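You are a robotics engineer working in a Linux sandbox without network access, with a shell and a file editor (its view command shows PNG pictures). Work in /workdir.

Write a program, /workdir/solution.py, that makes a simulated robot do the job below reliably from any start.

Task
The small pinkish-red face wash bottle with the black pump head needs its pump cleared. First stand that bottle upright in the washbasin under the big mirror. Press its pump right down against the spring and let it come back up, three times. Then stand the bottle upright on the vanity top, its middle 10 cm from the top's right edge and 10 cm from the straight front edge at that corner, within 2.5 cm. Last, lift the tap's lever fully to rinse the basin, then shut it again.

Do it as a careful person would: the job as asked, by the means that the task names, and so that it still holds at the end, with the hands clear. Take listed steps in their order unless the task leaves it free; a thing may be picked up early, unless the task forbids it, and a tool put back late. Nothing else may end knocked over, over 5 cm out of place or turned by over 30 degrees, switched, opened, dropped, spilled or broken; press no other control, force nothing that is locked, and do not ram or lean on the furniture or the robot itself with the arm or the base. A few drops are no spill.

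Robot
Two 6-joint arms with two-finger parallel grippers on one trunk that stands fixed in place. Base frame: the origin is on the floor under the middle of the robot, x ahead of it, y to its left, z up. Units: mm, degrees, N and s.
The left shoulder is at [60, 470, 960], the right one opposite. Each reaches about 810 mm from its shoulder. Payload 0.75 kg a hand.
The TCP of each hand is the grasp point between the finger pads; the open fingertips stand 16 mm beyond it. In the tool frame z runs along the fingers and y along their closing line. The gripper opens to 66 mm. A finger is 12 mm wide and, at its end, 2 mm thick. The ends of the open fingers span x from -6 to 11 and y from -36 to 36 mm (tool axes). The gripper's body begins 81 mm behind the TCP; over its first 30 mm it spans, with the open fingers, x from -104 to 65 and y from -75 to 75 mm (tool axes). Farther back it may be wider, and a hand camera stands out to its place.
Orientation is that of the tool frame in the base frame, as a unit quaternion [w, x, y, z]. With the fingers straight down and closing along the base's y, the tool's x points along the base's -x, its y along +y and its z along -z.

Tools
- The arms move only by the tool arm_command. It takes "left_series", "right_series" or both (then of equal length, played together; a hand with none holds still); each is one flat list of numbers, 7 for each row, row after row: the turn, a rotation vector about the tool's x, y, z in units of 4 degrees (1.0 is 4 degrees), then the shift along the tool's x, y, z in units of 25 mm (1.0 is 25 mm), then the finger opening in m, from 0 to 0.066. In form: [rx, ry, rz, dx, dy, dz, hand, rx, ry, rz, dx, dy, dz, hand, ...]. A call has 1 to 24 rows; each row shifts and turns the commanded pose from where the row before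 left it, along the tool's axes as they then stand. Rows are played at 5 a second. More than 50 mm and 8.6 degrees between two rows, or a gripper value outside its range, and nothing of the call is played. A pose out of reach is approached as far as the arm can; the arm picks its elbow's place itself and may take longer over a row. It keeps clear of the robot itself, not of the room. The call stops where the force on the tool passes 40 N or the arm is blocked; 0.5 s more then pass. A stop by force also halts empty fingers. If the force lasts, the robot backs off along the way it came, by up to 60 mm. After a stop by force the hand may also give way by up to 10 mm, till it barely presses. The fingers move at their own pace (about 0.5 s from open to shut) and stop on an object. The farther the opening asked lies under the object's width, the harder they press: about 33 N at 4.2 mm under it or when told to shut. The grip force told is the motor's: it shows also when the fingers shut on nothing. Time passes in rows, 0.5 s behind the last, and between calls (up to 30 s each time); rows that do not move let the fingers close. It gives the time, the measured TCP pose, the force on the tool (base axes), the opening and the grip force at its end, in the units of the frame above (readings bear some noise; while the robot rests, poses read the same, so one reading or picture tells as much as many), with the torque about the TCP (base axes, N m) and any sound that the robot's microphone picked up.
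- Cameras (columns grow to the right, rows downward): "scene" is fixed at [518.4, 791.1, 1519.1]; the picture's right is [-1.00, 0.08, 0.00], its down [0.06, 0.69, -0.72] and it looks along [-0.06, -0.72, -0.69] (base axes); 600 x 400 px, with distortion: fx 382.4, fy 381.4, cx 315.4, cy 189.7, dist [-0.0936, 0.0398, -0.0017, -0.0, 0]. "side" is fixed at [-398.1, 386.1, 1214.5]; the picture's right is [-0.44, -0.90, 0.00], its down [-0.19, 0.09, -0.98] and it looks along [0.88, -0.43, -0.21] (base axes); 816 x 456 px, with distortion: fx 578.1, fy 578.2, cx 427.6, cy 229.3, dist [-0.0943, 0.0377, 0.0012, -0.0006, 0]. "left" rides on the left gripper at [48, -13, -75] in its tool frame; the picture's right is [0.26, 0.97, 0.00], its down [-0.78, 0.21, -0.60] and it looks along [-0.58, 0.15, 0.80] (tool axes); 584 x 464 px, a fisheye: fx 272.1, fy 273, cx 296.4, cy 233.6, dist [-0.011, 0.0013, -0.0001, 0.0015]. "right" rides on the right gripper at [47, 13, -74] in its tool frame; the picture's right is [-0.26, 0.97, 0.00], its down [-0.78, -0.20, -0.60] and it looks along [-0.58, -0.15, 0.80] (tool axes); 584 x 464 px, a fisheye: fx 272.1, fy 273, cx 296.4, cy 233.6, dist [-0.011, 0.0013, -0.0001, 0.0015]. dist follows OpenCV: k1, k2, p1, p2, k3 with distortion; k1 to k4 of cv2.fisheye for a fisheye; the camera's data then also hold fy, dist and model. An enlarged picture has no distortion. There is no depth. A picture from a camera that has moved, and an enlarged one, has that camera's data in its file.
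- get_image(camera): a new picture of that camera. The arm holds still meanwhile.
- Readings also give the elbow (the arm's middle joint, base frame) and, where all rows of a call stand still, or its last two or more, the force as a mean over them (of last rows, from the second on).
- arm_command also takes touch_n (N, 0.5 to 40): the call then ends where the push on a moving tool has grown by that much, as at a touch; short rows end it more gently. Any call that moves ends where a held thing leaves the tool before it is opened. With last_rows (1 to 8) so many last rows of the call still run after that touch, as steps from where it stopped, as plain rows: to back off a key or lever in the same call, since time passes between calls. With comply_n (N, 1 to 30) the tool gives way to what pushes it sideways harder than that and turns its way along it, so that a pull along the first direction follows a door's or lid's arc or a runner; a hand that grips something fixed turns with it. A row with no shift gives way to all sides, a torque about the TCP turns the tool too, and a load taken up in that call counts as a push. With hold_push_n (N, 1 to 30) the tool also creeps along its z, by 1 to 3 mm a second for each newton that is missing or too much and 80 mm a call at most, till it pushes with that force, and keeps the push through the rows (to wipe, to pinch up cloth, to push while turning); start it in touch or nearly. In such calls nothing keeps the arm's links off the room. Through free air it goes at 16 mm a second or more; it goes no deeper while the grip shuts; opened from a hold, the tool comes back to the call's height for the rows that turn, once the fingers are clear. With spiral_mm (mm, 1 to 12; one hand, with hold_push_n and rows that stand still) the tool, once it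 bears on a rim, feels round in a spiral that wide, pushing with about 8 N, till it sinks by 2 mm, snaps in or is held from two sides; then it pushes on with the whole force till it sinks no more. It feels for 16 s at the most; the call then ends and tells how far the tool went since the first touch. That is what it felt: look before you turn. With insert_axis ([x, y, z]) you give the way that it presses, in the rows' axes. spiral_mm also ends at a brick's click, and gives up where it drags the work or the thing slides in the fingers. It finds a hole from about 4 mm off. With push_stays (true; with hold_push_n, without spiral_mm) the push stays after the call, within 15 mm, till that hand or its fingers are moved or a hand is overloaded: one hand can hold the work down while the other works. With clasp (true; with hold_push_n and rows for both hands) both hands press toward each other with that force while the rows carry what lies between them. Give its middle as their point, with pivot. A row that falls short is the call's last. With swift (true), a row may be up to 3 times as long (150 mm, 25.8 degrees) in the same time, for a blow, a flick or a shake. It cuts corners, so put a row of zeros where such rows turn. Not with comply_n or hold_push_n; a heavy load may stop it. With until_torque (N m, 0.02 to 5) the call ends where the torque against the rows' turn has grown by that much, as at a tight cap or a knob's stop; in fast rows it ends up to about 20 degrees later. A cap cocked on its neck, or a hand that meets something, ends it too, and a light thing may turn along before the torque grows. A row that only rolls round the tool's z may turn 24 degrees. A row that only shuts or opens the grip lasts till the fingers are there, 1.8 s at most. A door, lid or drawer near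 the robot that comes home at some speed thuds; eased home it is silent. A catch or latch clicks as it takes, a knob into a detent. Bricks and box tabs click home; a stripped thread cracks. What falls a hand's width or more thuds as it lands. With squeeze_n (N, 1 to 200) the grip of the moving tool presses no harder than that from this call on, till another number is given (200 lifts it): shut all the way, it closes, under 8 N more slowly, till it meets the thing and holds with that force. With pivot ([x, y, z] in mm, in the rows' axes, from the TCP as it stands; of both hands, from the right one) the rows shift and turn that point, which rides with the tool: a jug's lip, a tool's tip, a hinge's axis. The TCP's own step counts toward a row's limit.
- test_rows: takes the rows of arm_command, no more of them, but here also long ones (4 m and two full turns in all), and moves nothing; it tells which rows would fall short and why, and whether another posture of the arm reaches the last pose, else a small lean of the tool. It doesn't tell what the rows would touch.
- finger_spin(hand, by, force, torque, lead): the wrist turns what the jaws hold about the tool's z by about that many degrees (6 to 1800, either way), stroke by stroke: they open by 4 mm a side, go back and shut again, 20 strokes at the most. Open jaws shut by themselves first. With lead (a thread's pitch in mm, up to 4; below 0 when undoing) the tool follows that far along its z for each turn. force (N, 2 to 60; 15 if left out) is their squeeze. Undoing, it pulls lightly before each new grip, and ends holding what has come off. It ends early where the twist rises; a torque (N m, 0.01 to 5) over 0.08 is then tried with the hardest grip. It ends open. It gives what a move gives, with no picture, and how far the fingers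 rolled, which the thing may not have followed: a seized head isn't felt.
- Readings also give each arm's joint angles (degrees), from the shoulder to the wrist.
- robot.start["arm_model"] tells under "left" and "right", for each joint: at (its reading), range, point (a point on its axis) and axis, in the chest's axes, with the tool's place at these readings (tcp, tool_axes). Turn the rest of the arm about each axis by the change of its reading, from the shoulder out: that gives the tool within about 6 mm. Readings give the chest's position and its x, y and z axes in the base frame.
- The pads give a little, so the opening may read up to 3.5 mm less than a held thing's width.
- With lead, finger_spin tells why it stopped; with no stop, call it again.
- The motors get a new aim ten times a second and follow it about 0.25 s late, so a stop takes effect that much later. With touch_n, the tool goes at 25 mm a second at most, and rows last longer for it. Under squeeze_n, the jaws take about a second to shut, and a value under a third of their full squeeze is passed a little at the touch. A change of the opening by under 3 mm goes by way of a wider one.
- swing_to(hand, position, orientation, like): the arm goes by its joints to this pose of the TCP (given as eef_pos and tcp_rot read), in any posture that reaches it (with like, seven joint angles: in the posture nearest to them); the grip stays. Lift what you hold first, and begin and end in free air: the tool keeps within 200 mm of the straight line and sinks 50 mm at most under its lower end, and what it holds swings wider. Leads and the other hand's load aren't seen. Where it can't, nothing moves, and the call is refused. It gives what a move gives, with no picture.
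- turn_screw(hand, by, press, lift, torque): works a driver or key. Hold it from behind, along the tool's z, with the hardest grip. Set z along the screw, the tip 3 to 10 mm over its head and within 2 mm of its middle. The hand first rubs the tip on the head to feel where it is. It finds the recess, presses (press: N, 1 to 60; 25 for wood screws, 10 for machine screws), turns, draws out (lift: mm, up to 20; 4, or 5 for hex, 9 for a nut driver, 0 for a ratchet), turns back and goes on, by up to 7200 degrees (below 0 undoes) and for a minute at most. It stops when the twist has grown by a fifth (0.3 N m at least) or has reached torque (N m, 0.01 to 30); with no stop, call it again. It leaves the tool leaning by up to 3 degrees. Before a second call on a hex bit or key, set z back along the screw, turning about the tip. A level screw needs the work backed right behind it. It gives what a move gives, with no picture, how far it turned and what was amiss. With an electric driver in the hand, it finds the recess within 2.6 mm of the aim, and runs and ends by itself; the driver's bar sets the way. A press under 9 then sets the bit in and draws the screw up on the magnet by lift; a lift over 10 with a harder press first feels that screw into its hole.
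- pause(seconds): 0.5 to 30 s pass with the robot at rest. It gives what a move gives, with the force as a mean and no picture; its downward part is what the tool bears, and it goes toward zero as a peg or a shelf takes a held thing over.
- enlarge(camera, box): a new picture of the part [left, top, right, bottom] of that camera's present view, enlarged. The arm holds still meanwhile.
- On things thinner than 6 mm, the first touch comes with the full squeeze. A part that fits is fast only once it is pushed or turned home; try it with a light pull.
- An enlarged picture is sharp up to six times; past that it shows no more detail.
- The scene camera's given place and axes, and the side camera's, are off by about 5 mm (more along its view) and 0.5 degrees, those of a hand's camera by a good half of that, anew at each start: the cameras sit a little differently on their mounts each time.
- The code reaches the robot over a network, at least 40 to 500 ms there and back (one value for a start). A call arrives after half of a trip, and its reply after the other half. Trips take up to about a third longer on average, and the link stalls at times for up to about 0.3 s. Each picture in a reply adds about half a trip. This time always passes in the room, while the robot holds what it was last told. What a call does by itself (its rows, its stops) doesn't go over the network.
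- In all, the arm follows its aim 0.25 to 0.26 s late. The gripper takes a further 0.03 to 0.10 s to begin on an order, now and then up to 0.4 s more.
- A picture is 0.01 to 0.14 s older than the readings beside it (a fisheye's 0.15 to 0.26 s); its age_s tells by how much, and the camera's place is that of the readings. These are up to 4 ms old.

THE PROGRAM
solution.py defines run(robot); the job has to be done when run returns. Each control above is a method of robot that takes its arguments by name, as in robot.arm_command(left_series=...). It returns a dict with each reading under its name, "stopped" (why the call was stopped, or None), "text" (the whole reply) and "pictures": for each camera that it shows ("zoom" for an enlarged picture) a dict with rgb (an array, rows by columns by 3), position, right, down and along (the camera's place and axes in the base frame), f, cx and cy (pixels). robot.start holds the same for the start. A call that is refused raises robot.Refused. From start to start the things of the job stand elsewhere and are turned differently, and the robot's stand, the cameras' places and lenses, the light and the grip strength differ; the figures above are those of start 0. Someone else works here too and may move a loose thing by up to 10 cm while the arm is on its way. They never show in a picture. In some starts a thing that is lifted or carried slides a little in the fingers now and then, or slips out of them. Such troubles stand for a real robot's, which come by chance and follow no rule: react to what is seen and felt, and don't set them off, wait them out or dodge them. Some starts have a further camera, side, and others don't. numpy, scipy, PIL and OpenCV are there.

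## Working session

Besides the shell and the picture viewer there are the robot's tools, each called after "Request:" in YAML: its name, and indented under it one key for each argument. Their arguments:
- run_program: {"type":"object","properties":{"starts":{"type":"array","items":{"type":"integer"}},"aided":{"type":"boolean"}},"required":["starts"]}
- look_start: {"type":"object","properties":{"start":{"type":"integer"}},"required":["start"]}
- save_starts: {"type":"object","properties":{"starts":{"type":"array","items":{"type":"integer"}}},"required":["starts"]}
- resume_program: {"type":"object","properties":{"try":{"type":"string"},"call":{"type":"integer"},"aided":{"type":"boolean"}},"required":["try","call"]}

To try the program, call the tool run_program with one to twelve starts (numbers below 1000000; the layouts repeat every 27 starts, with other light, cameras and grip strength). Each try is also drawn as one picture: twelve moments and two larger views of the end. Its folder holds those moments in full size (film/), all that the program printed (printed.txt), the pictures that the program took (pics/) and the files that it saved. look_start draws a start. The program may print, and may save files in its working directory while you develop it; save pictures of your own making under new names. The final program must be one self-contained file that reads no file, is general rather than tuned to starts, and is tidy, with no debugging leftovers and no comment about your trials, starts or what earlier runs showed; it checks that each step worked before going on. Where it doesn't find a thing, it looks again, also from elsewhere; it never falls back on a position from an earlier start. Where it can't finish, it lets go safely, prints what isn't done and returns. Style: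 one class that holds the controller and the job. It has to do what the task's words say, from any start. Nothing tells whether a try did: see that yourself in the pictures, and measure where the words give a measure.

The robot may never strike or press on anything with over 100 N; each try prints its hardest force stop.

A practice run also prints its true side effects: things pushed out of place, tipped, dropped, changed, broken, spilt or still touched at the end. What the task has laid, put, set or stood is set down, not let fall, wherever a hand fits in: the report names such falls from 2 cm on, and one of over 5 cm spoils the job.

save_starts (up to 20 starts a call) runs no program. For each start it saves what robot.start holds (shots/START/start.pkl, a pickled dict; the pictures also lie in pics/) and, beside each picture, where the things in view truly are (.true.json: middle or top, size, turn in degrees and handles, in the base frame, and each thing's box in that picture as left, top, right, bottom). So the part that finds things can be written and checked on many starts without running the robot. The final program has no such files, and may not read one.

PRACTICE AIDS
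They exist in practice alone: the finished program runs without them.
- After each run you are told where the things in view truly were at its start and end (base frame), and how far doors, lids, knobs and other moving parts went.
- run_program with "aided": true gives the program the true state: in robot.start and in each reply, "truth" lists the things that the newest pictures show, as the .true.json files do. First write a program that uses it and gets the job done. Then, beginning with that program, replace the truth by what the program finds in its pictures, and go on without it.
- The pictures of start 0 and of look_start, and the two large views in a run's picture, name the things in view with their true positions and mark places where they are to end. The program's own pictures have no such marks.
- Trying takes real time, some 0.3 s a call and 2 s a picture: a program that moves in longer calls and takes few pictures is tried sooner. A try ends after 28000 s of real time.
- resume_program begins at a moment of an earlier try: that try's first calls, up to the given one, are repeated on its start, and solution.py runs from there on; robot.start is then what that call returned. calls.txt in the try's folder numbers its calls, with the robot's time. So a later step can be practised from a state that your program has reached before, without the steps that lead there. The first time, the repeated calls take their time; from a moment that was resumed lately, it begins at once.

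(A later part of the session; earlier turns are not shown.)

```bash
cd /workdir && wc -l job.py solution.py && sed -n 1,330p job.py
```

```text
  1037 job.py
  1014 solution.py
  2051 total
"""Clear the pump of the face wash bottle in the washbasin, put the bottle away, rinse the basin.

Units are mm, degrees and N, in the base frame. The left arm does the job with its hand camera, which it
first calibrates on the room. The right arm only fetches a bottle that the left one can't get at.
"""
import itertools

import cv2
import numpy as np
from scipy import ndimage
from scipy.optimize import least_squares
from scipy.sparse import coo_matrix
from scipy.sparse.csgraph import connected_components
from scipy.spatial.transform import Rotation

UP = np.array([0.0, 0.0, 1.0])
CLOSING = np.array([0.0, 1.0, 0.0])          # the fingers' closing line, tool frame

# Arm
JOINTS = [0, 1, 3, 4, 5, 6]                  # the readings that belong to real joints
OPEN = 66.0
TIP = np.array([3.0, 0.0, 16.0])             # middle of the shut fingertips, tool frame
HAND = 200.0                                 # wrist to TCP
EASY_REACH, REACH = 570.0, 592.0             # shoulder to wrist
OFFSET_SPREAD = [1.0, 1.5, 1.5, 3.0, 3.0, 4.0] + [0.3] * 3 + [3.0] * 3   # joints, camera turn, camera shift
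HULL = np.array([[x, y, z] for x, half, z in ((-104, 24, -103), (-75, 24, -140), (65, 26, -66), (65, 26, -90),
                                              (28, 75, -81), (-28, 75, -81), (28, 75, -111), (-28, 75, -111),
                                              (40, 40, -HAND), (-40, 40, -HAND))
                 for y in np.linspace(-half, half, 5)])   # the gripper's body, tool frame
FIRST_LAG = [[-0.15, -1.6, -0.6, -0.3, -0.3, -0.3], [0.15, 0.5, 0.2, 0.3, 0.3, 0.3]]

# Bottle: rows of height, radius and slope of its outline
BODY = np.array([[h, 24.8, 0] for h in range(8, 92, 7)] + [[99, 23.6, -0.25], [106, 21.2, -0.45], [113, 17.5, -0.65]])
BLACK = np.array([[124, 13.3, 0], [128, 13.3, 0], [132, 13.3, 0],
                  [145, 3.8, 0], [150, 3.8, 0], [160, 12, 0], [163, 12, 0]])
RADIUS, COLLAR, HEIGHT, STROKE = 25.0, 121.0, 168.0, 13.0
GRASP_HEIGHT, GRASP_SHORT, GRASP_PITCH = 70.0, 3.0, 30.0   # TCP over the foot and short of the axis
SHOULDER = 97.0                              # a hold above this is off the straight body
BASIN_PITCH = 23.0                           # a flatter hand would meet the basin's rim
LIFT = 70.0                                  # over the top: clears the basin's rim
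PRESSES = 3
GOAL, STOPOVER = (100, 100), (85, 145)       # from the top's front edge and from its right edge

DRAIN_RADIUS = 28.0
LEVER_SLOPE, LEVER_HALF, LEVER_SWING, LEVER_PITCH = 12.3, 11.5, 28.0, 40.0
LEVER_FROM_DRAIN, PIVOT_FROM_TIP, HOLD_FROM_TIP = np.array([[64, 3, 241], [104, 0, -41], [16, 0, -6.0]])
LEVER_VIEWS = [((-80, -98, 87), 20, 65), ((-30, 0, 67), 0, 70), ((-40, 72, 57), -30, 55)]
OTHER_LEVER_VIEWS = [((-60, -55, 75), 10, 65), ((-60, 10, 50), -5, 55), ((-55, 50, 80), -20, 65)]
RINSE_SECONDS = 4

# The left hand's views from high above the furniture (mirrored for the right): position, azimuth, pitch, roll
SURVEY = [((370, 300, 1120), -10, 85, 0), ((440, 400, 1070), -30, 65, 0), ((490, 330, 1070), 5, 50, 0),
          ((480, 230, 1080), 10, 70, 20), ((400, 260, 1210), -35, 70, -15), ((470, 200, 1070), -55, 55, 0),
          ((450, 70, 1080), -65, 55, 0), ((430, 80, 1080), -30, 55, -20), ((330, 90, 1110), -45, 70, 20),
          ((330, 160, 1030), -25, 55, 0), ((340, 240, 1030), -55, 60, 0), ((420, 140, 1080), -45, 65, 0)]
SEARCH = [11, 6, 8, 3, 1, 0]                 # those that show the top and the basin
SURVEY_SHIFTS = [(0, 0, 0), (-25, 20, 25), (-10, -25, 40)]   # for looking again


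def unit(v):
    return v / np.maximum(np.linalg.norm(v, axis=-1, keepdims=True), 1e-9)


def turn(degrees):
    """Rotation matrix of a rotation vector."""
    return Rotation.from_rotvec(degrees, degrees=True).as_matrix()


def turn_of(matrix):
    """Rotation vector of a rotation matrix."""
    return Rotation.from_matrix(matrix).as_rotvec(degrees=True)


def heading(azimuth):
    a = np.radians(azimuth)
    return np.stack([np.cos(a), np.sin(a), np.zeros_like(a)], -1)


def azimuth_of(v):
    return np.degrees(np.arctan2(v[1], v[0]))


def angle_between(a, b):
    return np.degrees(np.arccos(np.clip(unit(a) @ unit(b), -1, 1)))


def facing(azimuth, pitch, roll=0.0):
    """Tool axes with the fingers toward azimuth, pitch below the level, the camera underneath."""
    return turn([0, 0, azimuth]) @ turn([0, 90 + pitch, 0]) @ turn([0, 0, roll])


class PumpClearer:
    def __init__(self, robot, hand):
        self.robot = robot
        self.hand, self.side = hand, 1 if hand == "left" else -1
        self.helper = None
        self.model = robot.start["arm_model"][self.hand]
        self.chest = np.array(robot.start["chest position"])
        self.shoulder = self.chest + self.model["point"][1]
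        self.offsets = np.zeros(12)
        self.lag = np.array(FIRST_LAG)
        self.opening = OPEN
        self.clear = None
        self.random = np.random.default_rng(0)
        self.read(robot.start)
        self.home = self.aim = self.kinematics(self.joints)[:2]
        self.lead = np.zeros(6)
        self.drain = self.corner = self.yaw = None
        self.foot, self.axis = None, UP
        self.hold = None

    # ------------------------------------------------------------------ arm model

    def kinematics(self, joints):
        """TCP position, tool axes and Jacobian (per degree) at these joint angles."""
        rotation, shift, axes, points = np.eye(3), self.chest, [], []
        for angle, i in zip(joints, JOINTS):
            axis, point = unit(np.array(self.model["axis"][i])), np.array(self.model["point"][i])
            axes.append(rotation @ axis)
            points.append(rotation @ point + shift)
            step = turn(axis * (angle - self.model["at"][i]))
            shift, rotation = shift + rotation @ (point - step @ point), rotation @ step
        position = rotation @ self.model["tcp"] + shift
        jacobian = np.vstack([np.radians(np.cross(axes, position - points)).T, np.transpose(axes)])
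        return position, turn(turn_of(rotation @ np.transpose(self.model["tool_axes"]))), jacobian

    def solve(self, position, axes, seed, damping=1e-3):
        """Joint angles near seed for a pose, and the miss that is left."""
        joints, weight = np.array(seed, float), np.array([1, 1, 1, 3, 3, 3.0])
        for _ in range(40):
            at, turned, jacobian = self.kinematics(joints)
            miss = np.r_[position - at, turn_of(axes @ turned.T)] * weight
            if np.abs(miss).max() < 0.02:
                break
            jacobian = jacobian * weight[:, None]
            step = np.linalg.solve(jacobian.T @ jacobian + damping * np.eye(6), jacobian.T @ miss)
            joints += step / max(1.0, np.abs(step).max() / 15)
        return joints, np.linalg.norm(miss)

    def read(self, reply):
        """Take in the readings of a reply; the pose reading is finer than the joint readings."""
        joints = np.array(reply[self.hand + "_joint angles"])[JOINTS]
        axes = Rotation.from_quat(np.roll(reply[self.hand + "_tcp_rot"], -1)).as_matrix()
        at, turned, jacobian = self.kinematics(joints)
        miss = np.r_[reply[self.hand + "_eef_pos"] - at, turn_of(axes @ turned.T)]
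        self.joints = joints + np.linalg.solve(jacobian.T @ jacobian + 0.3 * np.eye(6), jacobian.T @ miss)
        self.force = np.array(reply.get(self.hand + "_mean force") or reply[self.hand + "_force"])
        self.gap = reply[self.hand + "_finger_gap"]
        self.stopped = reply["stopped"]

    def pose(self):
        """True TCP position and tool axes."""
        return self.kinematics(self.joints + self.offsets[:6])[:2]

    # ------------------------------------------------------------------ motion

    def play(self, poses, still=1):
        """Command these poses, in the frame of the readings. False if the arm was stopped."""
        rows = []
        for position, axes in poses:
            shift, spin = position - self.aim[0], turn_of(self.aim[1].T @ axes)
            count = int(max(np.linalg.norm(shift) / 45, np.linalg.norm(spin) / 8)) + 1
            for k in range(count):
                now = self.aim[1] @ turn(spin * k / count)
                rows.append([*spin / count / 4, *now.T @ shift / count / 25, self.opening / 1000])
            self.aim = position, axes
        rows += [[0.0] * 6 + [self.opening / 1000]] * still
        for first in range(0, len(rows), 24):
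            series = [float(v) for row in rows[first:first + 24] for v in row]
            self.read(self.robot.arm_command(**{self.hand + "_series": series}))
            if self.stopped:
                self.aim, self.lead = self.kinematics(self.joints)[:2], np.zeros(6)
                return False
        return True

    def line(self, position, axes, step, joints=None):
        """Joint readings along the straight way to a true pose; None if out of reach."""
        joints = (self.joints if joints is None else joints) + self.offsets[:6]
        at, turned, _ = self.kinematics(joints)
        spin = turn_of(turned.T @ axes)
        count = int(max(np.linalg.norm(position - at) / step, np.linalg.norm(spin) / 6)) + 1
        way = []
        for part in np.arange(1, count + 1) / count:
            joints, miss = self.solve(at + (position - at) * part, turned @ turn(spin * part), joints)
            if miss > 0.5:
                return None
            way.append(joints - self.offsets[:6])
        return way

    def move(self, position, axes=None, step=30.0, within=None, still=1, touching=False):
        """Go straight to a true pose, each joint led by the lag that its friction has shown."""
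        position = np.asarray(position, float)
        axes = self.pose()[1] if axes is None else axes
        for attempt in range(6):
            way = self.line(position, axes, step)
            if way is None:
                raise RuntimeError("a place is out of the arm's reach")
            poses, last = [], self.joints
            for joints in way:
                travel = joints - last
                moving = np.abs(travel) > 0.05
                self.lead = np.where(moving, self.lag[(travel > 0).astype(int), range(6)], self.lead)
                last = np.where(moving, joints, last)
                poses.append(self.kinematics(joints + self.lead)[:2])
            if not self.play(poses, still):
                if touching or attempt > 1 or self.hold is not None and not self.holding():
                    return False
                continue
            if touching:
                break
            lag = way[-1] + self.lead - self.joints
            for j in np.flatnonzero(np.abs(travel) > 0.05):
                self.lag[int(travel[j] > 0), j] = np.clip(lag[j], FIRST_LAG[0][j] - 1.5, FIRST_LAG[1][j] + 1.0)
            self.lead = lag
            if within is None or np.linalg.norm(self.pose()[0] - position) <= within:
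                break
        return True

    def feel(self, way, progress, least, most, push, slack, steer=0.0, firm=np.inf):
        """Follow close-set positions till the hand gets no farther. True if its progress is then in range.

        Standing still counts as a stop once the aim is push ahead of the hand; at slack the hand gives up.
        """
        axes, reached, trim, stops = self.pose()[1], [], np.zeros(3), 0
        for i, target in enumerate(way[1:]):
            along = unit(target - way[i])
            forced = not self.move(target + trim, axes, step=60, touching=True)
            reached.append(self.pose()[0])
            behind, made = target - reached[-1], progress(reached[-1])
            trim += steer * (behind - along * (behind @ along))
            stuck = i >= 3 and (reached[-1] - reached[-4]) @ along < 0.2 * np.linalg.norm(target - way[i - 2])
            slow = i >= 1 and (reached[-1] - reached[-2]) @ along < 0.35 * np.linalg.norm(target - way[i])
            halted = forced or stuck and behind @ along > push or slow and np.linalg.norm(self.force) > firm
            stops += forced
            self.note("feel", behind, reached[-1], self.force, self.gap, self.stopped)
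            if halted and made > least or made > most or stops > 2 or behind @ along > slack:
                return least < made < most
        return False

    def ease(self, down=0.0):
        """Take the push off whatever the hand touches, but for so many mm downward."""
        position, axes, _ = self.kinematics(self.joints)
        self.lead = np.zeros(6)
        self.play([(position - UP * down, axes)])

    def grip(self, opening):
        self.opening = opening
        self.play([], still=3)

    # ------------------------------------------------------------------ hand camera

    def look(self):
        """A picture of the hand camera, with the joint readings and the camera's place on the tool."""
        view = dict(self.robot.get_image(camera=self.hand)["pictures"][self.hand])
        at, turned, _ = self.kinematics(self.joints)
        axes = turn(turn_of(np.column_stack([view["right"], view["down"], view["along"]])))
        view.update(joints=self.joints, mount=(turned.T @ (view["position"] - at), turned.T @ axes))
        view["eye"], view["axes"] = self.camera(view, self.offsets)
        red, green, blue = np.moveaxis(cv2.GaussianBlur(view["rgb"].astype(np.float32), (0, 0), 0.7), 2, 0)
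        view["grey"] = (red + green + blue) / 3
        view["red"] = np.clip((red - green - 0.6 * np.abs(green - blue)) / (red + green + 30), 0, 0.22) / 0.22
        return view

    def look_from(self, position, axes):
        self.move(self.drawn_in(position, axes), axes, step=40, still=2)
        return self.look()

    def look_round(self, places, shift):
        """Pictures from these places of the survey, each shifted so."""
        return [self.look_from(np.add(position, shift) * [1, self.side, 1],
                               facing(azimuth * self.side, pitch, roll * self.side))
                for position, azimuth, pitch, roll in places]

    def calibrated_views(self):
        """Survey the furniture anew at each request; only surveys that calibrate the arm are given."""
        for shift in SURVEY_SHIFTS:
            views = self.look_round(SURVEY, shift)
            self.learn_camera(views)
            if self.calibrate(views):
                yield views

    def camera(self, view, offsets):
        """Where the camera truly stood, given the errors of the joint readings and of its mount."""
        at, turned, _ = self.kinematics(view["joints"] + offsets[:6])
        return at + turned @ (view["mount"][0] + offsets[9:]), turned @ view["mount"][1] @ turn(offsets[6:9])

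    @staticmethod
    def lens(view, angle):
        """Distance from the picture's middle, in focal lengths, of a ray at this angle."""
        k, square = view["dist"], angle * angle
        return angle * (1 + square * (k[0] + square * (k[1] + square * (k[2] + square * k[3]))))

    def rays(self, view, pixels):
        flat = (pixels - [view["cx"], view["cy"]]) / [view["f"], view["fy"]]
        angle = radius = np.linalg.norm(flat, axis=1, keepdims=True)
        for _ in range(6):
            angle = angle + radius - self.lens(view, angle)
        return np.hstack([unit(flat) * np.sin(angle), np.cos(angle)])

    def pixels(self, view, points):
        x, y, z = np.moveaxis(((points - view["eye"]) @ view["axes"]).astype(np.float32), -1, 0)
        side = np.hypot(x, y) + 1e-6
        scale = self.lens(view, np.arctan2(side, z)) / side
        return view["cx"] + view["f"] * scale * x, view["cy"] + view["fy"] * scale * y

    def matches(self, views):
        """Features of all views (their view, their ray) and the pairs of them that look alike."""
        sift = cv2.SIFT_create(900, contrastThreshold=0.012, enable_precise_upscale=True)
        mask = cv2.erode(self.clear.astype(np.uint8), np.ones((9, 9)))
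        owner, rays, looks = [], [], []
        for i, view in enumerate(views):
            points, look = sift.detectAndCompute(cv2.cvtColor(view["rgb"], cv2.COLOR_RGB2GRAY), mask)
            if points:
                owner += [i] * len(points)
                rays.append(self.rays(view, np.array([p.pt for p in points])))
                looks.append(np.sqrt(look / look.sum(1, keepdims=True)))
        owner, looks, pairs = np.array(owner), np.vstack(looks), []
        for first, second in itertools.combinations(np.unique(owner), 2):
            a, b = np.flatnonzero(owner == first), np.flatnonzero(owner == second)
            distance = 1 - looks[a] @ looks[b].T
            best, next_best = np.partition(distance, 1, axis=1)[:, :2].T
            mate = distance.argmin(1)
            good = (distance.argmin(0)[mate] == np.arange(len(a))) & (best < 0.6 * next_best)
            pairs.append(np.column_stack([a[good], b[mate[good]]]))
        return owner, np.vstack(rays), np.vstack(pairs).T

    def calibrate(self, views):
        """Find the errors of the joint readings and the camera mount that make all views agree."""
        owner, rays, (a, b) = self.matches(views)
        focal = views[0]["f"]
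```

```bash
cd /workdir && sed -n 330,700p job.py
```

```text
        focal = views[0]["f"]

        def sights(offsets):
            eyes, axes = map(np.array, zip(*(self.camera(view, offsets) for view in views)))
            return eyes[owner], np.einsum("nij,nj->ni", axes[owner], rays)

        def pair_misses(offsets):
            eye, ray = sights(offsets)
            base = unit(eye[b] - eye[a])
            first, second = np.cross(base, ray[a]), np.cross(base, ray[b])
            return focal * (first * ray[b]).sum(1) / np.sqrt((first ** 2 + second ** 2).sum(1) + 1e-4)

        def track_misses(offsets):
            eye, ray = (part[used] for part in sights(offsets))
            across = np.eye(3) - ray[:, :, None] * ray[:, None]
            left, right = np.tile(np.eye(3) * 1e-7, (track.max() + 1, 1, 1)), np.zeros((track.max() + 1, 3, 1))
            np.add.at(left, track, across)
            np.add.at(right, track, across @ eye[..., None])
            return focal * (unit(np.linalg.solve(left, right)[track, :, 0] - eye) - ray)

        def fit(misses, offsets, scale):
            def residuals(x):
                miss = misses(x).ravel() / scale
                return np.r_[np.sign(miss) * np.sqrt(np.log1p(miss ** 2)), x / OFFSET_SPREAD]
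            return least_squares(residuals, offsets, max_nfev=15).x

        offsets = self.offsets
        for scale in (10, 3, 1):
            offsets = fit(pair_misses, offsets, scale)
        good = np.abs(pair_misses(offsets)) < 1.5
        links = coo_matrix((np.ones(good.sum()), (a[good], b[good])), (len(owner),) * 2)
        tracks = connected_components(links, directed=False)[1]
        used = np.bincount(tracks)[tracks] >= 3
        if used.sum() < 150:
            return False
        for limit in (6, 3):
            track = np.unique(tracks[used], return_inverse=True)[1]
            worst = ndimage.maximum(np.linalg.norm(track_misses(offsets), axis=1), track, np.arange(track.max() + 1))
            used[used] = worst[track] < limit
            track = np.unique(tracks[used], return_inverse=True)[1]
            offsets = fit(track_misses, offsets, 1.0)
        self.offsets = offsets
        for view in views:
            view["eye"], view["axes"] = self.camera(view, offsets)
        self.note('calibrated', offsets, len(a), good.sum(), used.sum(), np.median(np.linalg.norm(track_misses(offsets), axis=1)).round(2))
        return used.sum() >= 100

    def learn_camera(self, views):
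        """Find the part of the picture that the open fingers leave clear."""
        stack = np.array([cv2.blur(view["rgb"], (3, 3)) for view in views], np.float32)
        brightest = stack.mean(3).max(0)
        clear = ndimage.binary_opening(brightest > 0.55 * np.percentile(brightest, 80), iterations=3)
        self.clear = ndimage.binary_erosion(clear, iterations=3)

    # ------------------------------------------------------------------ fitting shapes to pictures

    def sample(self, view, kind, points):
        """The picture's value at these points; NaN where the camera can't see them."""
        column, row = self.pixels(view, points)
        return ndimage.map_coordinates(np.where(self.clear, view[kind], np.nan), [row, column], order=1, cval=np.nan)

    def brighter(self, view, light, dark, full):
        """How much brighter the first points are than the second, from -1 to 1."""
        light, dark = self.sample(view, "grey", light), self.sample(view, "grey", dark)
        return np.clip((light - dark) / (np.maximum(light, dark) + 10) / full, -1, 1)

    @staticmethod
    def seen_mean(values, doubt):
        """Mean of what was seen, drawn toward zero when that is little."""
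        return np.nansum(values, -1) / (np.isfinite(values).sum(-1) + doubt)

    @staticmethod
    def peaks(score, ranges, count=1, apart=40.0):
        """The best separate points of a grid."""
        grid = np.stack(np.meshgrid(*ranges, indexing="ij"), -1).reshape(-1, len(ranges))
        values = np.concatenate([score(grid[i:i + 4000]) for i in range(0, len(grid), 4000)])
        found = []
        for _ in range(count):
            found.append(grid[values.argmax()])
            values[np.linalg.norm(grid - found[-1], axis=1) < apart] = -np.inf
        return found

    def climb(self, score, start, spread, rounds=8):
        """The best point near start and its score, by a cloud of guesses that narrows on it."""
        best, cover = np.asarray(start, float), np.diag(np.square(spread))
        for _ in range(rounds):
            cloud = np.vstack([best, self.random.multivariate_normal(best, cover, 60 * len(best))])
            values = score(cloud)
            elite = cloud[np.argsort(-values)[:len(cloud) // 7]]
            best, cover = elite[0], 0.25 * cover + 0.75 * np.cov(elite.T)
        return best, values.max()

    def find_drain(self, views):
        """The middle of the drain: a dark disc in the white bowl."""
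        ring = heading(np.arange(0, 360, 30.0))

        def blob(places):
            values = []
            for view in views:
                inner = self.sample(view, "grey", places[:, None] + ring * 15).mean(1)
                outer = np.sort(self.sample(view, "grey", places[:, None] + ring * 42), 1)
                values.append(np.clip((outer[:, 1] - inner) / (outer[:, -1] + 10) / 0.2, -1, 1))
            return self.seen_mean(np.transpose(values), 2)

        def rim(places, margin):
            return self.seen_mean(np.hstack([
                self.brighter(view, places[:, None] + ring * (DRAIN_RADIUS + margin),
                              places[:, None] + ring * (DRAIN_RADIUS - margin), 0.25) for view in views]), 12)

        place = self.peaks(blob, [np.arange(350, 700, 10.0), np.arange(50, 600, 10.0), np.arange(650, 800, 15.0)])[0]
        place, _ = self.climb(lambda p: rim(p, 6), place, [5, 5, 8])
        place, value = self.climb(lambda p: rim(p, 2.5), place, [2, 2, 3])
        return place, value

    def find_corner(self, views, drain):
        """The top's front right corner and the azimuth of its right edge, which runs to the wall."""
        along_right, along_front = np.arange(12, 200, 17.0)[:, None], np.arange(12, 125, 10.0)[:, None]

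        def edges(guesses, margin):
            corner, back, left = guesses[:, None, :3], heading(guesses[:, 3:]), heading(guesses[:, 3:] + 90)
            right, front = [], []
            for view in views:
                for values, line, inward in ((right, corner + back * along_right, left),
                                             (front, corner + left * along_front, back)):
                    step = self.brighter(view, line + inward * margin, line - inward * margin, 0.3)
                    values.append(np.where(((view["eye"] - corner) * inward).sum(-1) > -50, step, np.nan))
            return np.minimum(self.seen_mean(np.hstack(right), 6), self.seen_mean(np.hstack(front), 6)), \
                self.seen_mean(np.hstack(right + front), 6)

        ranges = [np.arange(-280, 0, 12.0) + drain[0], np.arange(-700, -300, 12.0) + drain[1],
                  np.arange(60, 170, 15.0) + drain[2], [0.0]]
        guess = self.peaks(lambda g: sum(edges(g, 12)), ranges)[0]
        guess, _ = self.climb(lambda g: sum(edges(g, 6)), guess, [6, 6, 8, 2])
        guess, _ = self.climb(lambda g: sum(edges(g, 2.5)), guess, [3, 3, 4, 1])
        return guess[:3], guess[3], edges(guess[None], 4)[0][0]

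    def bottle_match(self, view, feet, axes, margin):
        """How well bottles with these feet and axes fit the picture, from -1 to 1."""
        feet, axes = feet[:, None], axes[:, None]
        to_eye = view["eye"] - feet
        level = (to_eye * axes).sum(-1, keepdims=True)
        away = np.linalg.norm(to_eye - level * axes, axis=-1, keepdims=True) + 1e-6
        near = unit(to_eye - level * axes)
        aside = np.cross(axes, near)
        margin = np.maximum(margin, 2 * np.linalg.norm(to_eye - axes * HEIGHT / 2, axis=-1, keepdims=True) / view["f"])

        def flanks(profile):
            height, radius, slope = np.tile(profile, (2, 1)).T[..., None]
            cosine = np.clip((radius + slope * (level - height)) / away, -1, 1)
            out = near * cosine + aside * np.sqrt(1 - cosine ** 2) * np.repeat([1, -1], len(profile))[:, None]
            return feet + axes * height + out * radius, unit(out - slope * axes) * (cosine < 1)

        def rim(height, radius, end):
            angle = np.radians([-60, -35, -12, 12, 35, 60])[:, None]
            side = np.where((level - height) * end < 0, 1, -1)
            out = side * near * np.cos(angle) + aside * np.sin(angle)
            points = feet + axes * height + out * radius
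            normal = unit(np.cross(np.cross(axes, out), view["eye"] - points))
            return points, normal * np.sign((normal * (out + end * axes)).sum(-1, keepdims=True))

        def redder(points, normal):
            inner, outer = (self.sample(view, "red", points + normal * d) for d in (-margin, margin))
            return np.clip((inner - outer) / 0.6, -1, 1)

        def darker(points, normal):
            return self.brighter(view, points + normal * margin, points - normal * margin, 0.35)

        core = feet + axes * BODY[::2, :1]
        neck = feet + axes * COLLAR + 13.3 * unit(near + aside * np.linspace(-1, 1, 5)[:, None])
        black = self.sample(view, "grey", feet + axes * [[126], [130], [160], [163]])
        parts = [(0.30, redder(*flanks(BODY))), (0.08, redder(*rim(1.0, 23.5, -1))), (0.10, redder(neck, axes)),
                 (0.20, darker(*flanks(BLACK))), (0.10, darker(*rim(HEIGHT - 1.5, 11.0, 1))),
                 (0.12, 2 * self.sample(view, "red", core) - 1), (0.10, np.clip((130 - black) / 40, -1, 1))]
        return sum(weight * self.seen_mean(values, 0.15 * values.shape[1]) for weight, values in parts)

    def fit_bottle(self, views, foot, axis=UP, spread=(4, 4, 3, 0.01, 0.01)):
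        """The bottle's foot and axis near a guess, and how well they match."""
        across = np.linalg.svd(axis[None])[2][1:]

        def poses(guesses):
            axes = unit(axis + np.radians(guesses[:, 3:]) @ across)
            return guesses[:, :3] - axes * HEIGHT / 2, axes

        guess = np.r_[foot + axis * HEIGHT / 2, 0, 0]
        for margin, part in ((3.5, 1.0), (1.5, 0.7), (0.7, 0.4)):
            guess, value = self.climb(lambda g: np.mean([self.bottle_match(v, *poses(g), margin) for v in views], 0),
                                      guess, np.multiply(spread, part))
        feet, axes = poses(guess[None])
        return feet[0], axes[0], value

    def find_standing(self, views, middle, span):
        """The bottle standing on the level of middle, within span of it."""
        def match(feet):
            return np.mean([self.bottle_match(v, feet, np.tile(UP, (len(feet), 1)), 6.0) for v in views], 0)

        ranges = [middle[0] + np.arange(-span, span, 7.0), middle[1] + np.arange(-span, span, 7.0), middle[2:]]
        return max((self.fit_bottle(views, foot) for foot in self.peaks(match, ranges, 3)), key=lambda fit: fit[2])

    def find_anyhow(self, views):
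        """The bottle anywhere on the top or in the basin, standing or not."""
        ball = np.vstack([np.eye(3), -np.eye(3)]) * 13

        def redness(points, among):
            return self.seen_mean(np.hstack([self.sample(v, "red", points[:, None] + ball) for v in among]), 6)

        ranges = [np.arange(-60, 260, 10.0) + self.corner[0], np.arange(self.corner[1], self.drain[1] + 300, 10.0),
                  np.arange(self.drain[2] + 20, self.corner[2] + 70, 10.0)]
        axes = np.array([UP] + [heading(azimuth) * np.cos(rise) + UP * np.sin(rise)
                                for azimuth in np.arange(0, 360, 12.0) for rise in np.radians([-15, 0, 15, 35, 60])])
        axes, heights = np.repeat(axes, 7, 0), np.tile(np.arange(20, 90, 10.0), len(axes))[:, None]
        fits = []
        for middle in self.peaks(lambda points: redness(points, views), ranges, 5):
            seeing = sorted(views, key=lambda view: -redness(middle[None], [view])[0])[:3]
            feet = middle - axes * heights
            best = np.argmax(sum(self.bottle_match(v, feet, axes, 8.0) for v in seeing))
            foot, axis, value = self.fit_bottle(seeing, feet[best], axes[best], (7, 7, 7, 6, 6))
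            among_other_things = (foot + axis * 50)[0] > ranges[0][-1] + 20
            fits.append((foot, axis, 0.0 if among_other_things else value))
        return max(fits, key=lambda fit: fit[2])

    @staticmethod
    def seat(holds):
        """Foot and axis in the tool frame of a bottle held at this height, depth, swing, side shift and lean."""
        height, depth, swing, aside, lean = np.transpose(holds)[..., None]
        swing, lean = np.radians(swing), np.radians(lean)
        axis = unit(np.concatenate([-np.cos(swing), lean, -np.sin(swing)], -1))
        return np.cross(CLOSING, axis) * depth + CLOSING * aside - axis * height, axis

    def find_held(self, view):
        """The hold on the bottle, however it has slid or swung; the last one where the picture leaves doubt."""
        at, axes = self.pose()

        def match(holds, margin):
            feet, ups = self.seat(holds)
            change = np.minimum(0.002 * np.abs(holds - self.hold)[:, 1:3].sum(1), 0.035)
            askew = 0.001 * np.square(holds[:, 3:]).sum(1)
            return self.bottle_match(view, at + feet @ axes.T, ups @ axes.T, margin) - change - askew

        ranges = [np.arange(45, 160, 4.0), np.arange(-20, 25, 4.0), np.arange(-30, 100, 4.0), [0.0], [0.0]]
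        fits = []
        for hold in [self.hold] + self.peaks(lambda holds: match(holds, 4.0), ranges, 3, 14.0):
            for margin, part in ((3.0, 1.0), (1.5, 0.5), (0.8, 0.25)):
                hold, value = self.climb(lambda holds: match(holds, margin), hold, np.multiply([3, 3, 4, 1, 1], part))
            fits.append((hold, value))
        return max(fits, key=lambda fit: fit[1])

    def find_lever(self, views, guess, yaw, span):
        """The tip of the shut lever: its top is a dull strip between bright bevels, its front face is dark."""
        frame = turn([0, 0, yaw]) @ turn([0, LEVER_SLOPE, 0])
        back, left, _ = frame.T
        strip, face = back * np.arange(2, 36, 4.0)[:, None], np.array([[0, y, -3] for y in range(-8, 9, 2)]) @ frame.T

        def match(tips, margin):
            tips, values = tips[:, None], []
            for view in views:
                beyond = unit(np.cross(left, view["eye"] - tips - face)) * -(2.5 + margin)
                values.append(self.brighter(view, tips + face + beyond, tips + face, 0.3))
                values += [self.brighter(view, tips + strip + side * (LEVER_HALF + margin),
                                         tips + strip + side * (LEVER_HALF - margin), 0.25) for side in (left, -left)]
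            return self.seen_mean(np.hstack(values), 6)

        tips = self.peaks(lambda t: match(t, 2.0), [np.arange(-span, span, 2.5) + g for g in guess], 3, 8.0)
        return max((self.climb(lambda t: match(t, 1.2), tip, [1, 1, 1], 5) for tip in tips), key=lambda fit: fit[1])

    # ------------------------------------------------------------------ the bottle

    def note(self, *things):
        print(*[np.round(t, 2) if isinstance(t, (float, np.floating)) else t for t in things])

    def stance(self, foot):
        """The pose for a side grasp of a bottle standing there: the wrist bent and, if it can be, within reach."""
        radial = azimuth_of(foot - self.shoulder)
        bent = self.side * min(self.side * radial - 20, -60)
        choices = [(azimuth, GRASP_PITCH, EASY_REACH) for azimuth in np.linspace(bent, radial, 6)]
        for azimuth, pitch, reach in choices + [(radial, pitch, REACH) for pitch in (GRASP_PITCH, 24, 18)]:
            point, axes = foot + UP * GRASP_HEIGHT - heading(azimuth) * GRASP_SHORT, facing(azimuth, pitch)
            if self.stretch(point, axes) < reach:
                break
        return point, axes

    def stance_over(self):
        """The roomiest pose for a grasp of the fallen bottle that lets it be stood up; None if there is none."""
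        choices = []
        for swing, lean in itertools.product(range(6, 45, 6), range(-24, 25, 6)):
            axes = turn(self.axis * lean) @ facing(azimuth_of(self.axis), angle_between(self.axis, UP) + swing)
            point = self.foot + self.axis * (GRASP_HEIGHT + 5) - np.cross(axes[:, 1], self.axis) * 6
            hull = np.vstack([point + (HULL - [0, 0, back]) @ axes.T for back in (0, 50, 100)])
            room = np.min(hull[:, 2] - self.skyline(hull))
            if room > 5 and self.stretch(point - axes[:, 2] * 40, axes) < REACH - 4:
                choices.append((min(room, 25) - 0.3 * abs(lean) - 0.2 * abs(swing - 24), point, axes))
        return max(choices, key=lambda choice: choice[0])[1:] if choices else None

    def skyline(self, points):
        """Heights that the bowl, the top, the tap and the things along the wall stay under at these points."""
        back, left, _ = ((points - self.drain) @ turn([0, 0, self.yaw])).T
        bowl = np.hypot((back + 47) / 167, left / 228)
        height = np.where(bowl < 1.25, self.drain[2] + 129 * np.clip((bowl - 0.4) / 0.6, 0, 1) ** 1.3, self.corner[2])
        tap, things = (back > 40) & (np.abs(left) < 45), (back > 35) & (left < -200) | (back > 140)
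        return np.where(things, self.corner[2] + 230, np.where(tap, self.drain[2] + 255, height))

    def stretch(self, position, axes):
        """How far the wrist is from the shoulder in this pose."""
        return np.linalg.norm(position - HAND * axes[:, 2] - self.shoulder)

    def drawn_in(self, position, axes):
        """The position, or the nearest on its level that is within easy reach."""
        wrist = position - HAND * axes[:, 2] - self.shoulder
        excess = np.hypot(*wrist[:2]) - np.sqrt(EASY_REACH ** 2 - wrist[2] ** 2)
        return position - heading(azimuth_of(wrist)) * max(excess, 0.0)

    @staticmethod
    def backed_off(point, axes, distance):
        return point + (UP - heading(azimuth_of(axes[:, 2]))) * distance

    def holding(self):
        return 3 < self.gap < 2 * RADIUS + 4

    def rise(self):
        """Take the empty hand up clear of everything, from wherever it is."""
        at, axes = self.pose()
        if at[2] < self.corner[2] + 190:
            self.move(self.drawn_in(np.r_[at[:2], self.corner[2] + 200], axes))

    def search(self):
        """Look over the basin and the top from high up for the bottle."""
        self.rise()
        for shift in SURVEY_SHIFTS:
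            self.foot, self.axis, value = self.find_anyhow(self.look_round([SURVEY[i] for i in SEARCH], shift))
            self.note("search", self.foot, self.axis, value)
            if value > 0.4:
                return
        raise RuntimeError("the bottle is not to be seen")

    def sight(self, distance):
        """Look at the standing bottle from so far off its grasp. How far it is from where it was; inf if unseen."""
        point, axes = self.stance(self.foot)
        position = self.backed_off(point, axes, distance)
        if np.linalg.norm((position - self.pose()[0])[:2]) > 110:
            self.rise()
            self.move(np.r_[position[:2], max(position[2], self.corner[2] + 200)], axes)
        self.move(position, axes, step=20, within=4, still=2)
        view = self.look()
        for span in (22, 130):
            foot, _, value = self.find_standing([view], self.foot, span)
            self.note("sight", distance, foot, value)
            if value > 0.42:
                moved, self.foot, self.axis = np.linalg.norm(foot - self.foot), foot, UP
                return moved
        self.foot = None
        return np.inf

    def at_hand(self):
        """Whether the bottle stands, and within reach."""
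        return angle_between(self.axis, UP) < 20 and self.stretch(*self.stance(self.foot)) < REACH

    def locate(self):
        """Bring the open hand before the standing bottle, following it if it has moved or fallen."""
        for _ in range(10):
            if self.foot is None:
                self.search()
            if not self.at_hand():
                self.retrieve()
                continue
            near = np.linalg.norm(self.pose()[0] - self.foot - UP * GRASP_HEIGHT) < 120
            if self.sight(60 if near else 130) < 15 and (near or self.at_hand() and self.sight(60) < 15):
                return
        raise RuntimeError("the bottle is not to be seen standing")

    def retrieve(self):
        """Get a bottle that has fallen or is out of reach to stand on a free spot of the top."""
        if angle_between(self.axis, UP) >= 20 and self.stance_over():
```

```bash
cd /workdir && sed -n 700,1060p job.py
```

```text
        if angle_between(self.axis, UP) >= 20 and self.stance_over():
            return self.stand_up()
        if self.hand == "right":
            raise RuntimeError("neither arm can get at the bottle")
        self.withdraw()
        helper = self.helper = self.helper or PumpClearer(self.robot, "right")
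        helper.drain, helper.corner, helper.yaw, helper.foot = self.drain, self.corner, self.yaw, None
        try:
            if next(helper.calibrated_views(), None):
                helper.stand_at(self.on_top(*STOPOVER), 25)
        finally:
            helper.withdraw()
        self.foot, self.axis = self.on_top(*STOPOVER), UP

    def wheel(self, axes):
        """High over free ground, turn the hand to these axes by way of its wrist's middle position."""
        position = self.pose()[0]
        position = np.r_[min(position[0], self.corner[0] + 80), position[1], self.corner[2] + 175]
        middle = facing(azimuth_of(position - self.shoulder), 90)
        for axes in (self.pose()[1], middle, axes):
            self.move(self.drawn_in(position, axes), axes)

    def stand_up(self):
        """Take the fallen bottle from above and stand it on a free spot of the top."""
        point, axes = self.stance_over()
        over = np.r_[min(point[0], self.corner[0] + 80), point[1], self.corner[2] + 200]
        self.move(self.drawn_in(over, self.pose()[1]))
        self.wheel(axes)
        views = []
        for distance in (100, 40):
            self.move(self.drawn_in(point - axes[:, 2] * distance, axes), axes, step=15, within=4, still=2)
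            views.append(self.look())
            self.foot, self.axis, value = self.fit_bottle(views, self.foot, self.axis, (5, 5, 5, 4, 4))
            self.note("LYING", self.foot, self.axis, value)
            if value < 0.33 or not self.stance_over():
                break
            point, axes = self.stance_over()
        else:
            self.move(point - axes[:, 2] * 40, axes, step=10, within=3)
            self.move(point, axes, step=8, within=4, still=2)
            if not self.clasp():
                self.grip(OPEN)
        self.move(self.drawn_in(self.pose()[0] - axes[:, 2] * 100, axes), axes, step=15)
        place = self.on_top(*STOPOVER)
        self.wheel(facing(self.azimuth_at(place), 70))
        if self.hold is None or not (self.check_hold() and self.carry(place)):
            self.lose()

    def lose(self):
        """Open the empty fingers and forget where the bottle was."""
        self.note("SLIPPED", self.foot, self.stopped)
        self.hold = self.foot = None
        self.grip(OPEN)

    def pick(self):
        """Grasp the standing bottle from the side. False if it isn't there to be grasped."""
        point, axes = self.stance(self.foot)
        self.move(self.backed_off(point, axes, 45), axes, step=15, within=3)
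        arrived = self.move(point, axes, step=10, within=3, still=2)
        foot, _, value = self.fit_bottle([self.look()], self.foot)
        self.note("at bottle", arrived, self.pose()[0] - point, foot - self.foot, value)
        if arrived and value > 0.2 and np.linalg.norm(foot - self.foot) < 12 and self.clasp():
            return True
        self.let_go()
        return False

    def clasp(self):
        """Shut the fingers on the bottle's body. False if they meet something else or nothing."""
        self.grip(0.0)
        self.note("gripped", self.gap)
        if abs(self.gap - 2 * RADIUS + 2) > 6:
            return False
        at, axes = self.pose()
        foot, axis = (self.foot - at) @ axes, self.axis @ axes
        swing = np.degrees(np.arctan2(-axis[2], -axis[0]))
        self.hold = np.array([-foot @ axis, foot @ np.cross(CLOSING, axis), swing, 0.0, 0.0])
        return True

    def let_go(self):
        self.hold = None
        self.ease()
        self.grip(OPEN)
        at, axes = self.pose()
        self.move(self.backed_off(at, axes, 60), axes, step=12, still=2)

    def check_hold(self):
        """Measure how the bottle sits in the fingers. False if it has left them."""
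        if not self.holding():
            return False
        hold, value = self.find_held(self.look())
        if value > 0.28:
            self.hold = hold
        (at, axes), (foot, axis) = self.pose(), self.seat(self.hold)
        self.foot, self.axis = at + axes @ foot, axes @ axis
        self.note("hold", hold, angle_between(self.axis, UP), value, self.gap)
        return True

    def pose_for(self, foot, azimuth):
        """The pose in which the held bottle is upright with its foot there."""
        axes, (held_foot, held_axis) = facing(azimuth, self.hold[2]), self.seat(self.hold)
        axis = axes @ held_axis
        axes = turn(unit(np.cross(axis, UP)) * angle_between(axis, UP)) @ axes
        return foot - axes @ held_foot, axes

    def azimuth_at(self, place):
        return azimuth_of(self.stance(place)[1][:, 2])

    def suits(self, place):
        """Whether the bottle can be stood there as it is held: in reach, and the hand above the basin's rim."""
        flat = self.hold[2] < BASIN_PITCH and place[2] < self.corner[2] - 30
        return not flat and self.stretch(*self.pose_for(place, self.azimuth_at(place))) < REACH

    def carry(self, place):
        """Carry the held bottle low over the furniture to place and set it down. False if it slips out.

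        To be taken anew, a bottle that has slid to its neck as it was lifted goes back where it stood,
        and one whose hold doesn't suit place goes to a free spot of the top.
        """
        height, origin, stood = self.corner[2] + LIFT, self.foot, self.foot[2] < self.corner[2] + 15
        for _ in range(10):
            if stood and self.hold[0] > SHOULDER and np.linalg.norm((self.foot - origin)[:2]) < 45:
                place, stood = origin, False
            place = place if self.suits(place) else self.on_top(*STOPOVER)
            if np.linalg.norm((self.foot - place)[:2]) < 45:
                if 10 < self.foot[2] - place[2] < 40 and angle_between(self.axis, UP) < 7 and self.set_down(place):
                    return True
                position, axes = self.pose_for(place + UP * 25, self.azimuth_at(place))
            elif self.foot[2] < height - 20:
                position, axes = self.pose_for(np.r_[self.foot[:2], height], azimuth_of(self.pose()[1][:, 2]))
            else:
                position, axes = self.pose_for(np.r_[place[:2], height], self.azimuth_at(place))
            self.move(self.drawn_in(position, axes), axes, step=20, within=6, still=2)
            self.note("carry", self.pose()[0] - position, self.force, self.stopped)
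            if not self.check_hold():
                return False
        raise RuntimeError("the bottle would not be carried")

    def set_down(self, place):
        """Lower the bottle till it stands, and let go. False, and still held, if it meets nothing.

        Held by the pump's stem, it is not pushed down.
        """
        position, axes = self.pose_for(place, azimuth_of(self.pose()[1][:, 2]))
        by_stem = self.gap < 15
        self.move(position + UP * 14, axes, step=8)
        way = position + np.arange(14, -4 if by_stem else -45, -2.5)[:, None] * UP
        if not self.feel(way, lambda at: position[2] - at[2], -np.inf, 20, push=8, slack=25, steer=0.5) and not by_stem:
            return False
        at, axes = self.pose()
        self.foot, self.axis = at + axes @ self.seat(self.hold)[0], UP
        self.note("set down", True, self.foot - place)
        self.let_go()
        return True

    def stand_at(self, place, tolerance):
        """Stand the bottle upright at place and see that it stands there."""
        for _ in range(8):
            self.locate()
            if np.linalg.norm((self.foot - place)[:2]) < tolerance:
                return
            if self.pick() and not self.carry(place):
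                self.lose()
        raise RuntimeError("the bottle would not stand at its place")

    # ------------------------------------------------------------------ the pump

    def aim_at_pump(self, axes):
        """From before the bottle, go over it. The TCP's place at the touch; None if the bottle isn't there."""
        views = [self.look()]
        self.rise()
        arrived = self.move(self.foot + UP * (HEIGHT + 60), axes, still=2)
        views.append(self.look())
        foot, axis, value = self.fit_bottle(views, self.foot, spread=(3, 3, 2, 1, 1))
        self.note("pump", foot, angle_between(axis, UP), value)
        return foot + axis * HEIGHT - axes @ TIP if arrived and value > 0.35 else None

    def press(self, touch, axes):
        """Press the pump with the shut fingertips and let it come back. True if it went right down."""
        self.move(touch + UP * 20, axes, step=15, within=2)
        self.move(touch + UP * 8, axes, step=8, within=1.5)
        way = touch + np.arange(8, -STROKE - 45, -3.5)[:, None] * UP
        down = self.feel(way, lambda at: touch[2] - at[2], STROKE - 4.5, STROKE + 7, push=16, slack=36, steer=0.7)
        self.note("pressed", down, self.pose()[0] - touch)
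        self.move(touch + UP * 30, axes, step=8, within=8)
        return down

    # ------------------------------------------------------------------ the tap

    def sight_lever(self, views):
        """Look at the tap from these places. The tip of its lever; None unless that is seen, and shut."""
        room = turn([0, 0, self.yaw])
        guess = self.drain + room @ LEVER_FROM_DRAIN
        self.rise()
        pictures = [self.look_from(guess + room @ shift, facing(azimuth + self.yaw, pitch))
                    for shift, azimuth, pitch in views]
        tip, value = self.find_lever(pictures, guess, self.yaw, 25)
        self.note("lever", tip, tip - guess, value)
        return tip if value > 0.4 else None

    def swing_lever(self, pivot, start, angles, least, most, **limits):
        """Take the hand about the lever's pivot by these angles from start. True if it meets a stop in range."""
        axis, arm, sense = heading(self.yaw + 90), start - pivot, np.sign(angles[-1] - angles[0])

        def angle(at):
            return sense * np.degrees(np.arctan2(np.cross(arm, at - pivot) @ axis, arm @ (at - pivot)))

        met = self.feel(np.array([pivot + turn(axis * a) @ arm for a in angles]), angle, least, most, **limits)
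        self.note("lever", "up" if sense > 0 else "down", met, sense * angle(self.pose()[0]))
        return met, sense * angle(self.pose()[0])

    def work_lever(self, tip):
        """Pinch the shut lever, lift it, let the water run and push it home. True if it went fully up."""
        room, axes, lifted = turn([0, 0, self.yaw]), facing(self.yaw, LEVER_PITCH), False
        pivot, hold = tip + room @ PIVOT_FROM_TIP, tip + room @ HOLD_FROM_TIP
        if self.move(hold - axes[:, 2] * 50, axes, within=3) and self.move(hold, axes, step=10, within=2.5):
            self.grip(0.0)
        start = self.pose()[0]
        self.note("lever held", self.gap, start - hold)
        if abs(self.gap - 2 * LEVER_HALF) < 6:
            lifted, top = self.swing_lever(pivot, start, np.r_[0:20:4, 20:50:1.0], LEVER_SWING - 6, LEVER_SWING + 6,
                                           push=7, slack=30, firm=30)
            lifted = lifted and self.gap > LEVER_HALF
            self.ease()
            if self.gap > LEVER_HALF:
                self.robot.pause(seconds=RINSE_SECONDS)
                self.swing_lever(pivot, start, np.r_[top:4:-4, 4:-35:-1.5], -3, 10, push=10, slack=40)
                self.ease(down=4)
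        self.grip(OPEN)
        self.move(self.pose()[0] - axes[:, 2] * 60, axes, step=12)
        return lifted

    def push_lever_shut(self, tip):
        """Push the lever home with the shut fingertips from above, wherever it stands."""
        room, axes = turn([0, 0, self.yaw]), facing(self.yaw, LEVER_PITCH + 5)
        pivot = tip + room @ PIVOT_FROM_TIP
        start = tip + room @ turn([0, LEVER_SLOPE, 0]) @ [14, 0, 0] - axes @ TIP
        above = pivot + turn(room[:, 1] * (LEVER_SWING + 8)) @ (start - pivot)
        self.move(above - axes[:, 2] * 55, axes)
        self.grip(0.0)
        self.move(above, axes, step=10, within=3)
        self.swing_lever(pivot, start, np.r_[LEVER_SWING + 8:4:-3, 4:-35:-1.5], -10, 10, push=12, slack=40)
        self.move(start - heading(self.yaw) * 30 + UP * 60, axes, step=10)
        self.grip(OPEN)

    def see_lever_shut(self, tip):
        """Look that the lever is back where it was when shut, and push it there if it isn't."""
        for _ in range(3):
            now = self.sight_lever(LEVER_VIEWS)
            self.note("lever after", [0, 0, 99] if now is None else now - tip)
            if now is not None and now[2] - tip[2] < 2.0:
                return
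            self.push_lever_shut(tip)
        raise RuntimeError("the tap is not seen to be shut")

    # ------------------------------------------------------------------ the job

    def on_top(self, from_front, from_right):
        return self.corner + heading(self.yaw) * from_front + heading(self.yaw + 90) * from_right

    def survey(self):
        """Look over the furniture, calibrate on the views and find the basin, the corner and the bottle."""
        for views in self.calibrated_views():
            self.drain, drain_match = self.find_drain(views)
            self.corner, self.yaw, corner_match = self.find_corner(views, self.drain)
            self.note("drain", self.drain, drain_match)
            self.note("corner", self.corner, self.yaw, corner_match)
            if min(drain_match, corner_match) > 0.45:
                foot, _, value = self.find_standing(views[5:], self.on_top(170, 190), 170)
                self.note("bottle", foot, value)
                self.foot = foot if value > 0.35 else None
                return
        raise RuntimeError("the basin and the top's corner are not to be seen")

    def into_basin(self):
        self.stand_at(self.drain - heading(self.yaw) * (DRAIN_RADIUS + RADIUS), 20)

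    def clear_pump(self):
        axes, presses = facing(-60, 90), 0
        for _ in range(4):
            touch = self.aim_at_pump(axes)
            if touch is not None:
                self.grip(0.0)
                while presses < PRESSES and self.press(touch, axes):
                    presses += 1
                self.move(touch + UP * 60, axes)
                self.grip(OPEN)
            point, side_axes = self.stance(self.foot)
            self.move(self.backed_off(point, side_axes, 130) + UP * 50, side_axes)
            if presses == PRESSES:
                return
            self.into_basin()
        raise RuntimeError(f"the pump went right down only {presses} times")

    def onto_top(self):
        self.stand_at(self.on_top(*GOAL), 10)

    def rinse(self):
        for views in (LEVER_VIEWS, OTHER_LEVER_VIEWS) * 2:
            tip = self.sight_lever(views)
            if tip is not None:
                lifted = self.work_lever(tip)
                self.see_lever_shut(tip)
                if lifted:
                    return
        raise RuntimeError("the tap's lever was not found or would not lift")

    def withdraw(self):
        """Put down what the hand still holds and take the hand clear."""
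        if self.hold is not None and self.holding():
            at, _ = self.pose()
            way = at - np.arange(0, self.foot[2] - self.drain[2] + 40, 5.0)[:, None] * UP
            self.feel(way, lambda now: at[2] - now[2], 0, np.inf, push=8, slack=25)
            self.let_go()
        self.ease()
        self.grip(OPEN)
        if self.corner is not None:
            self.rise()
        self.move(*self.home)

    def work(self):
        steps = [(self.survey, "look over the furniture"), (self.into_basin, "stand the bottle in the basin"),
                 (self.clear_pump, "press its pump three times"), (self.onto_top, "stand it on the vanity top"),
                 (self.rinse, "rinse the basin and shut the tap")]
        troubles = (RuntimeError, np.linalg.LinAlgError, self.robot.Refused)
        for i, (step, _) in enumerate(steps):
            try:
                step()
            except troubles as trouble:
                print(f"Not done: {'; '.join(name for _, name in steps[i:])} ({trouble}).")
                break
        try:
            self.withdraw()
        except troubles as trouble:
            print(f"Not done: take the hand clear ({trouble}).")


def run(robot):
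    PumpClearer(robot, "left").work()
```

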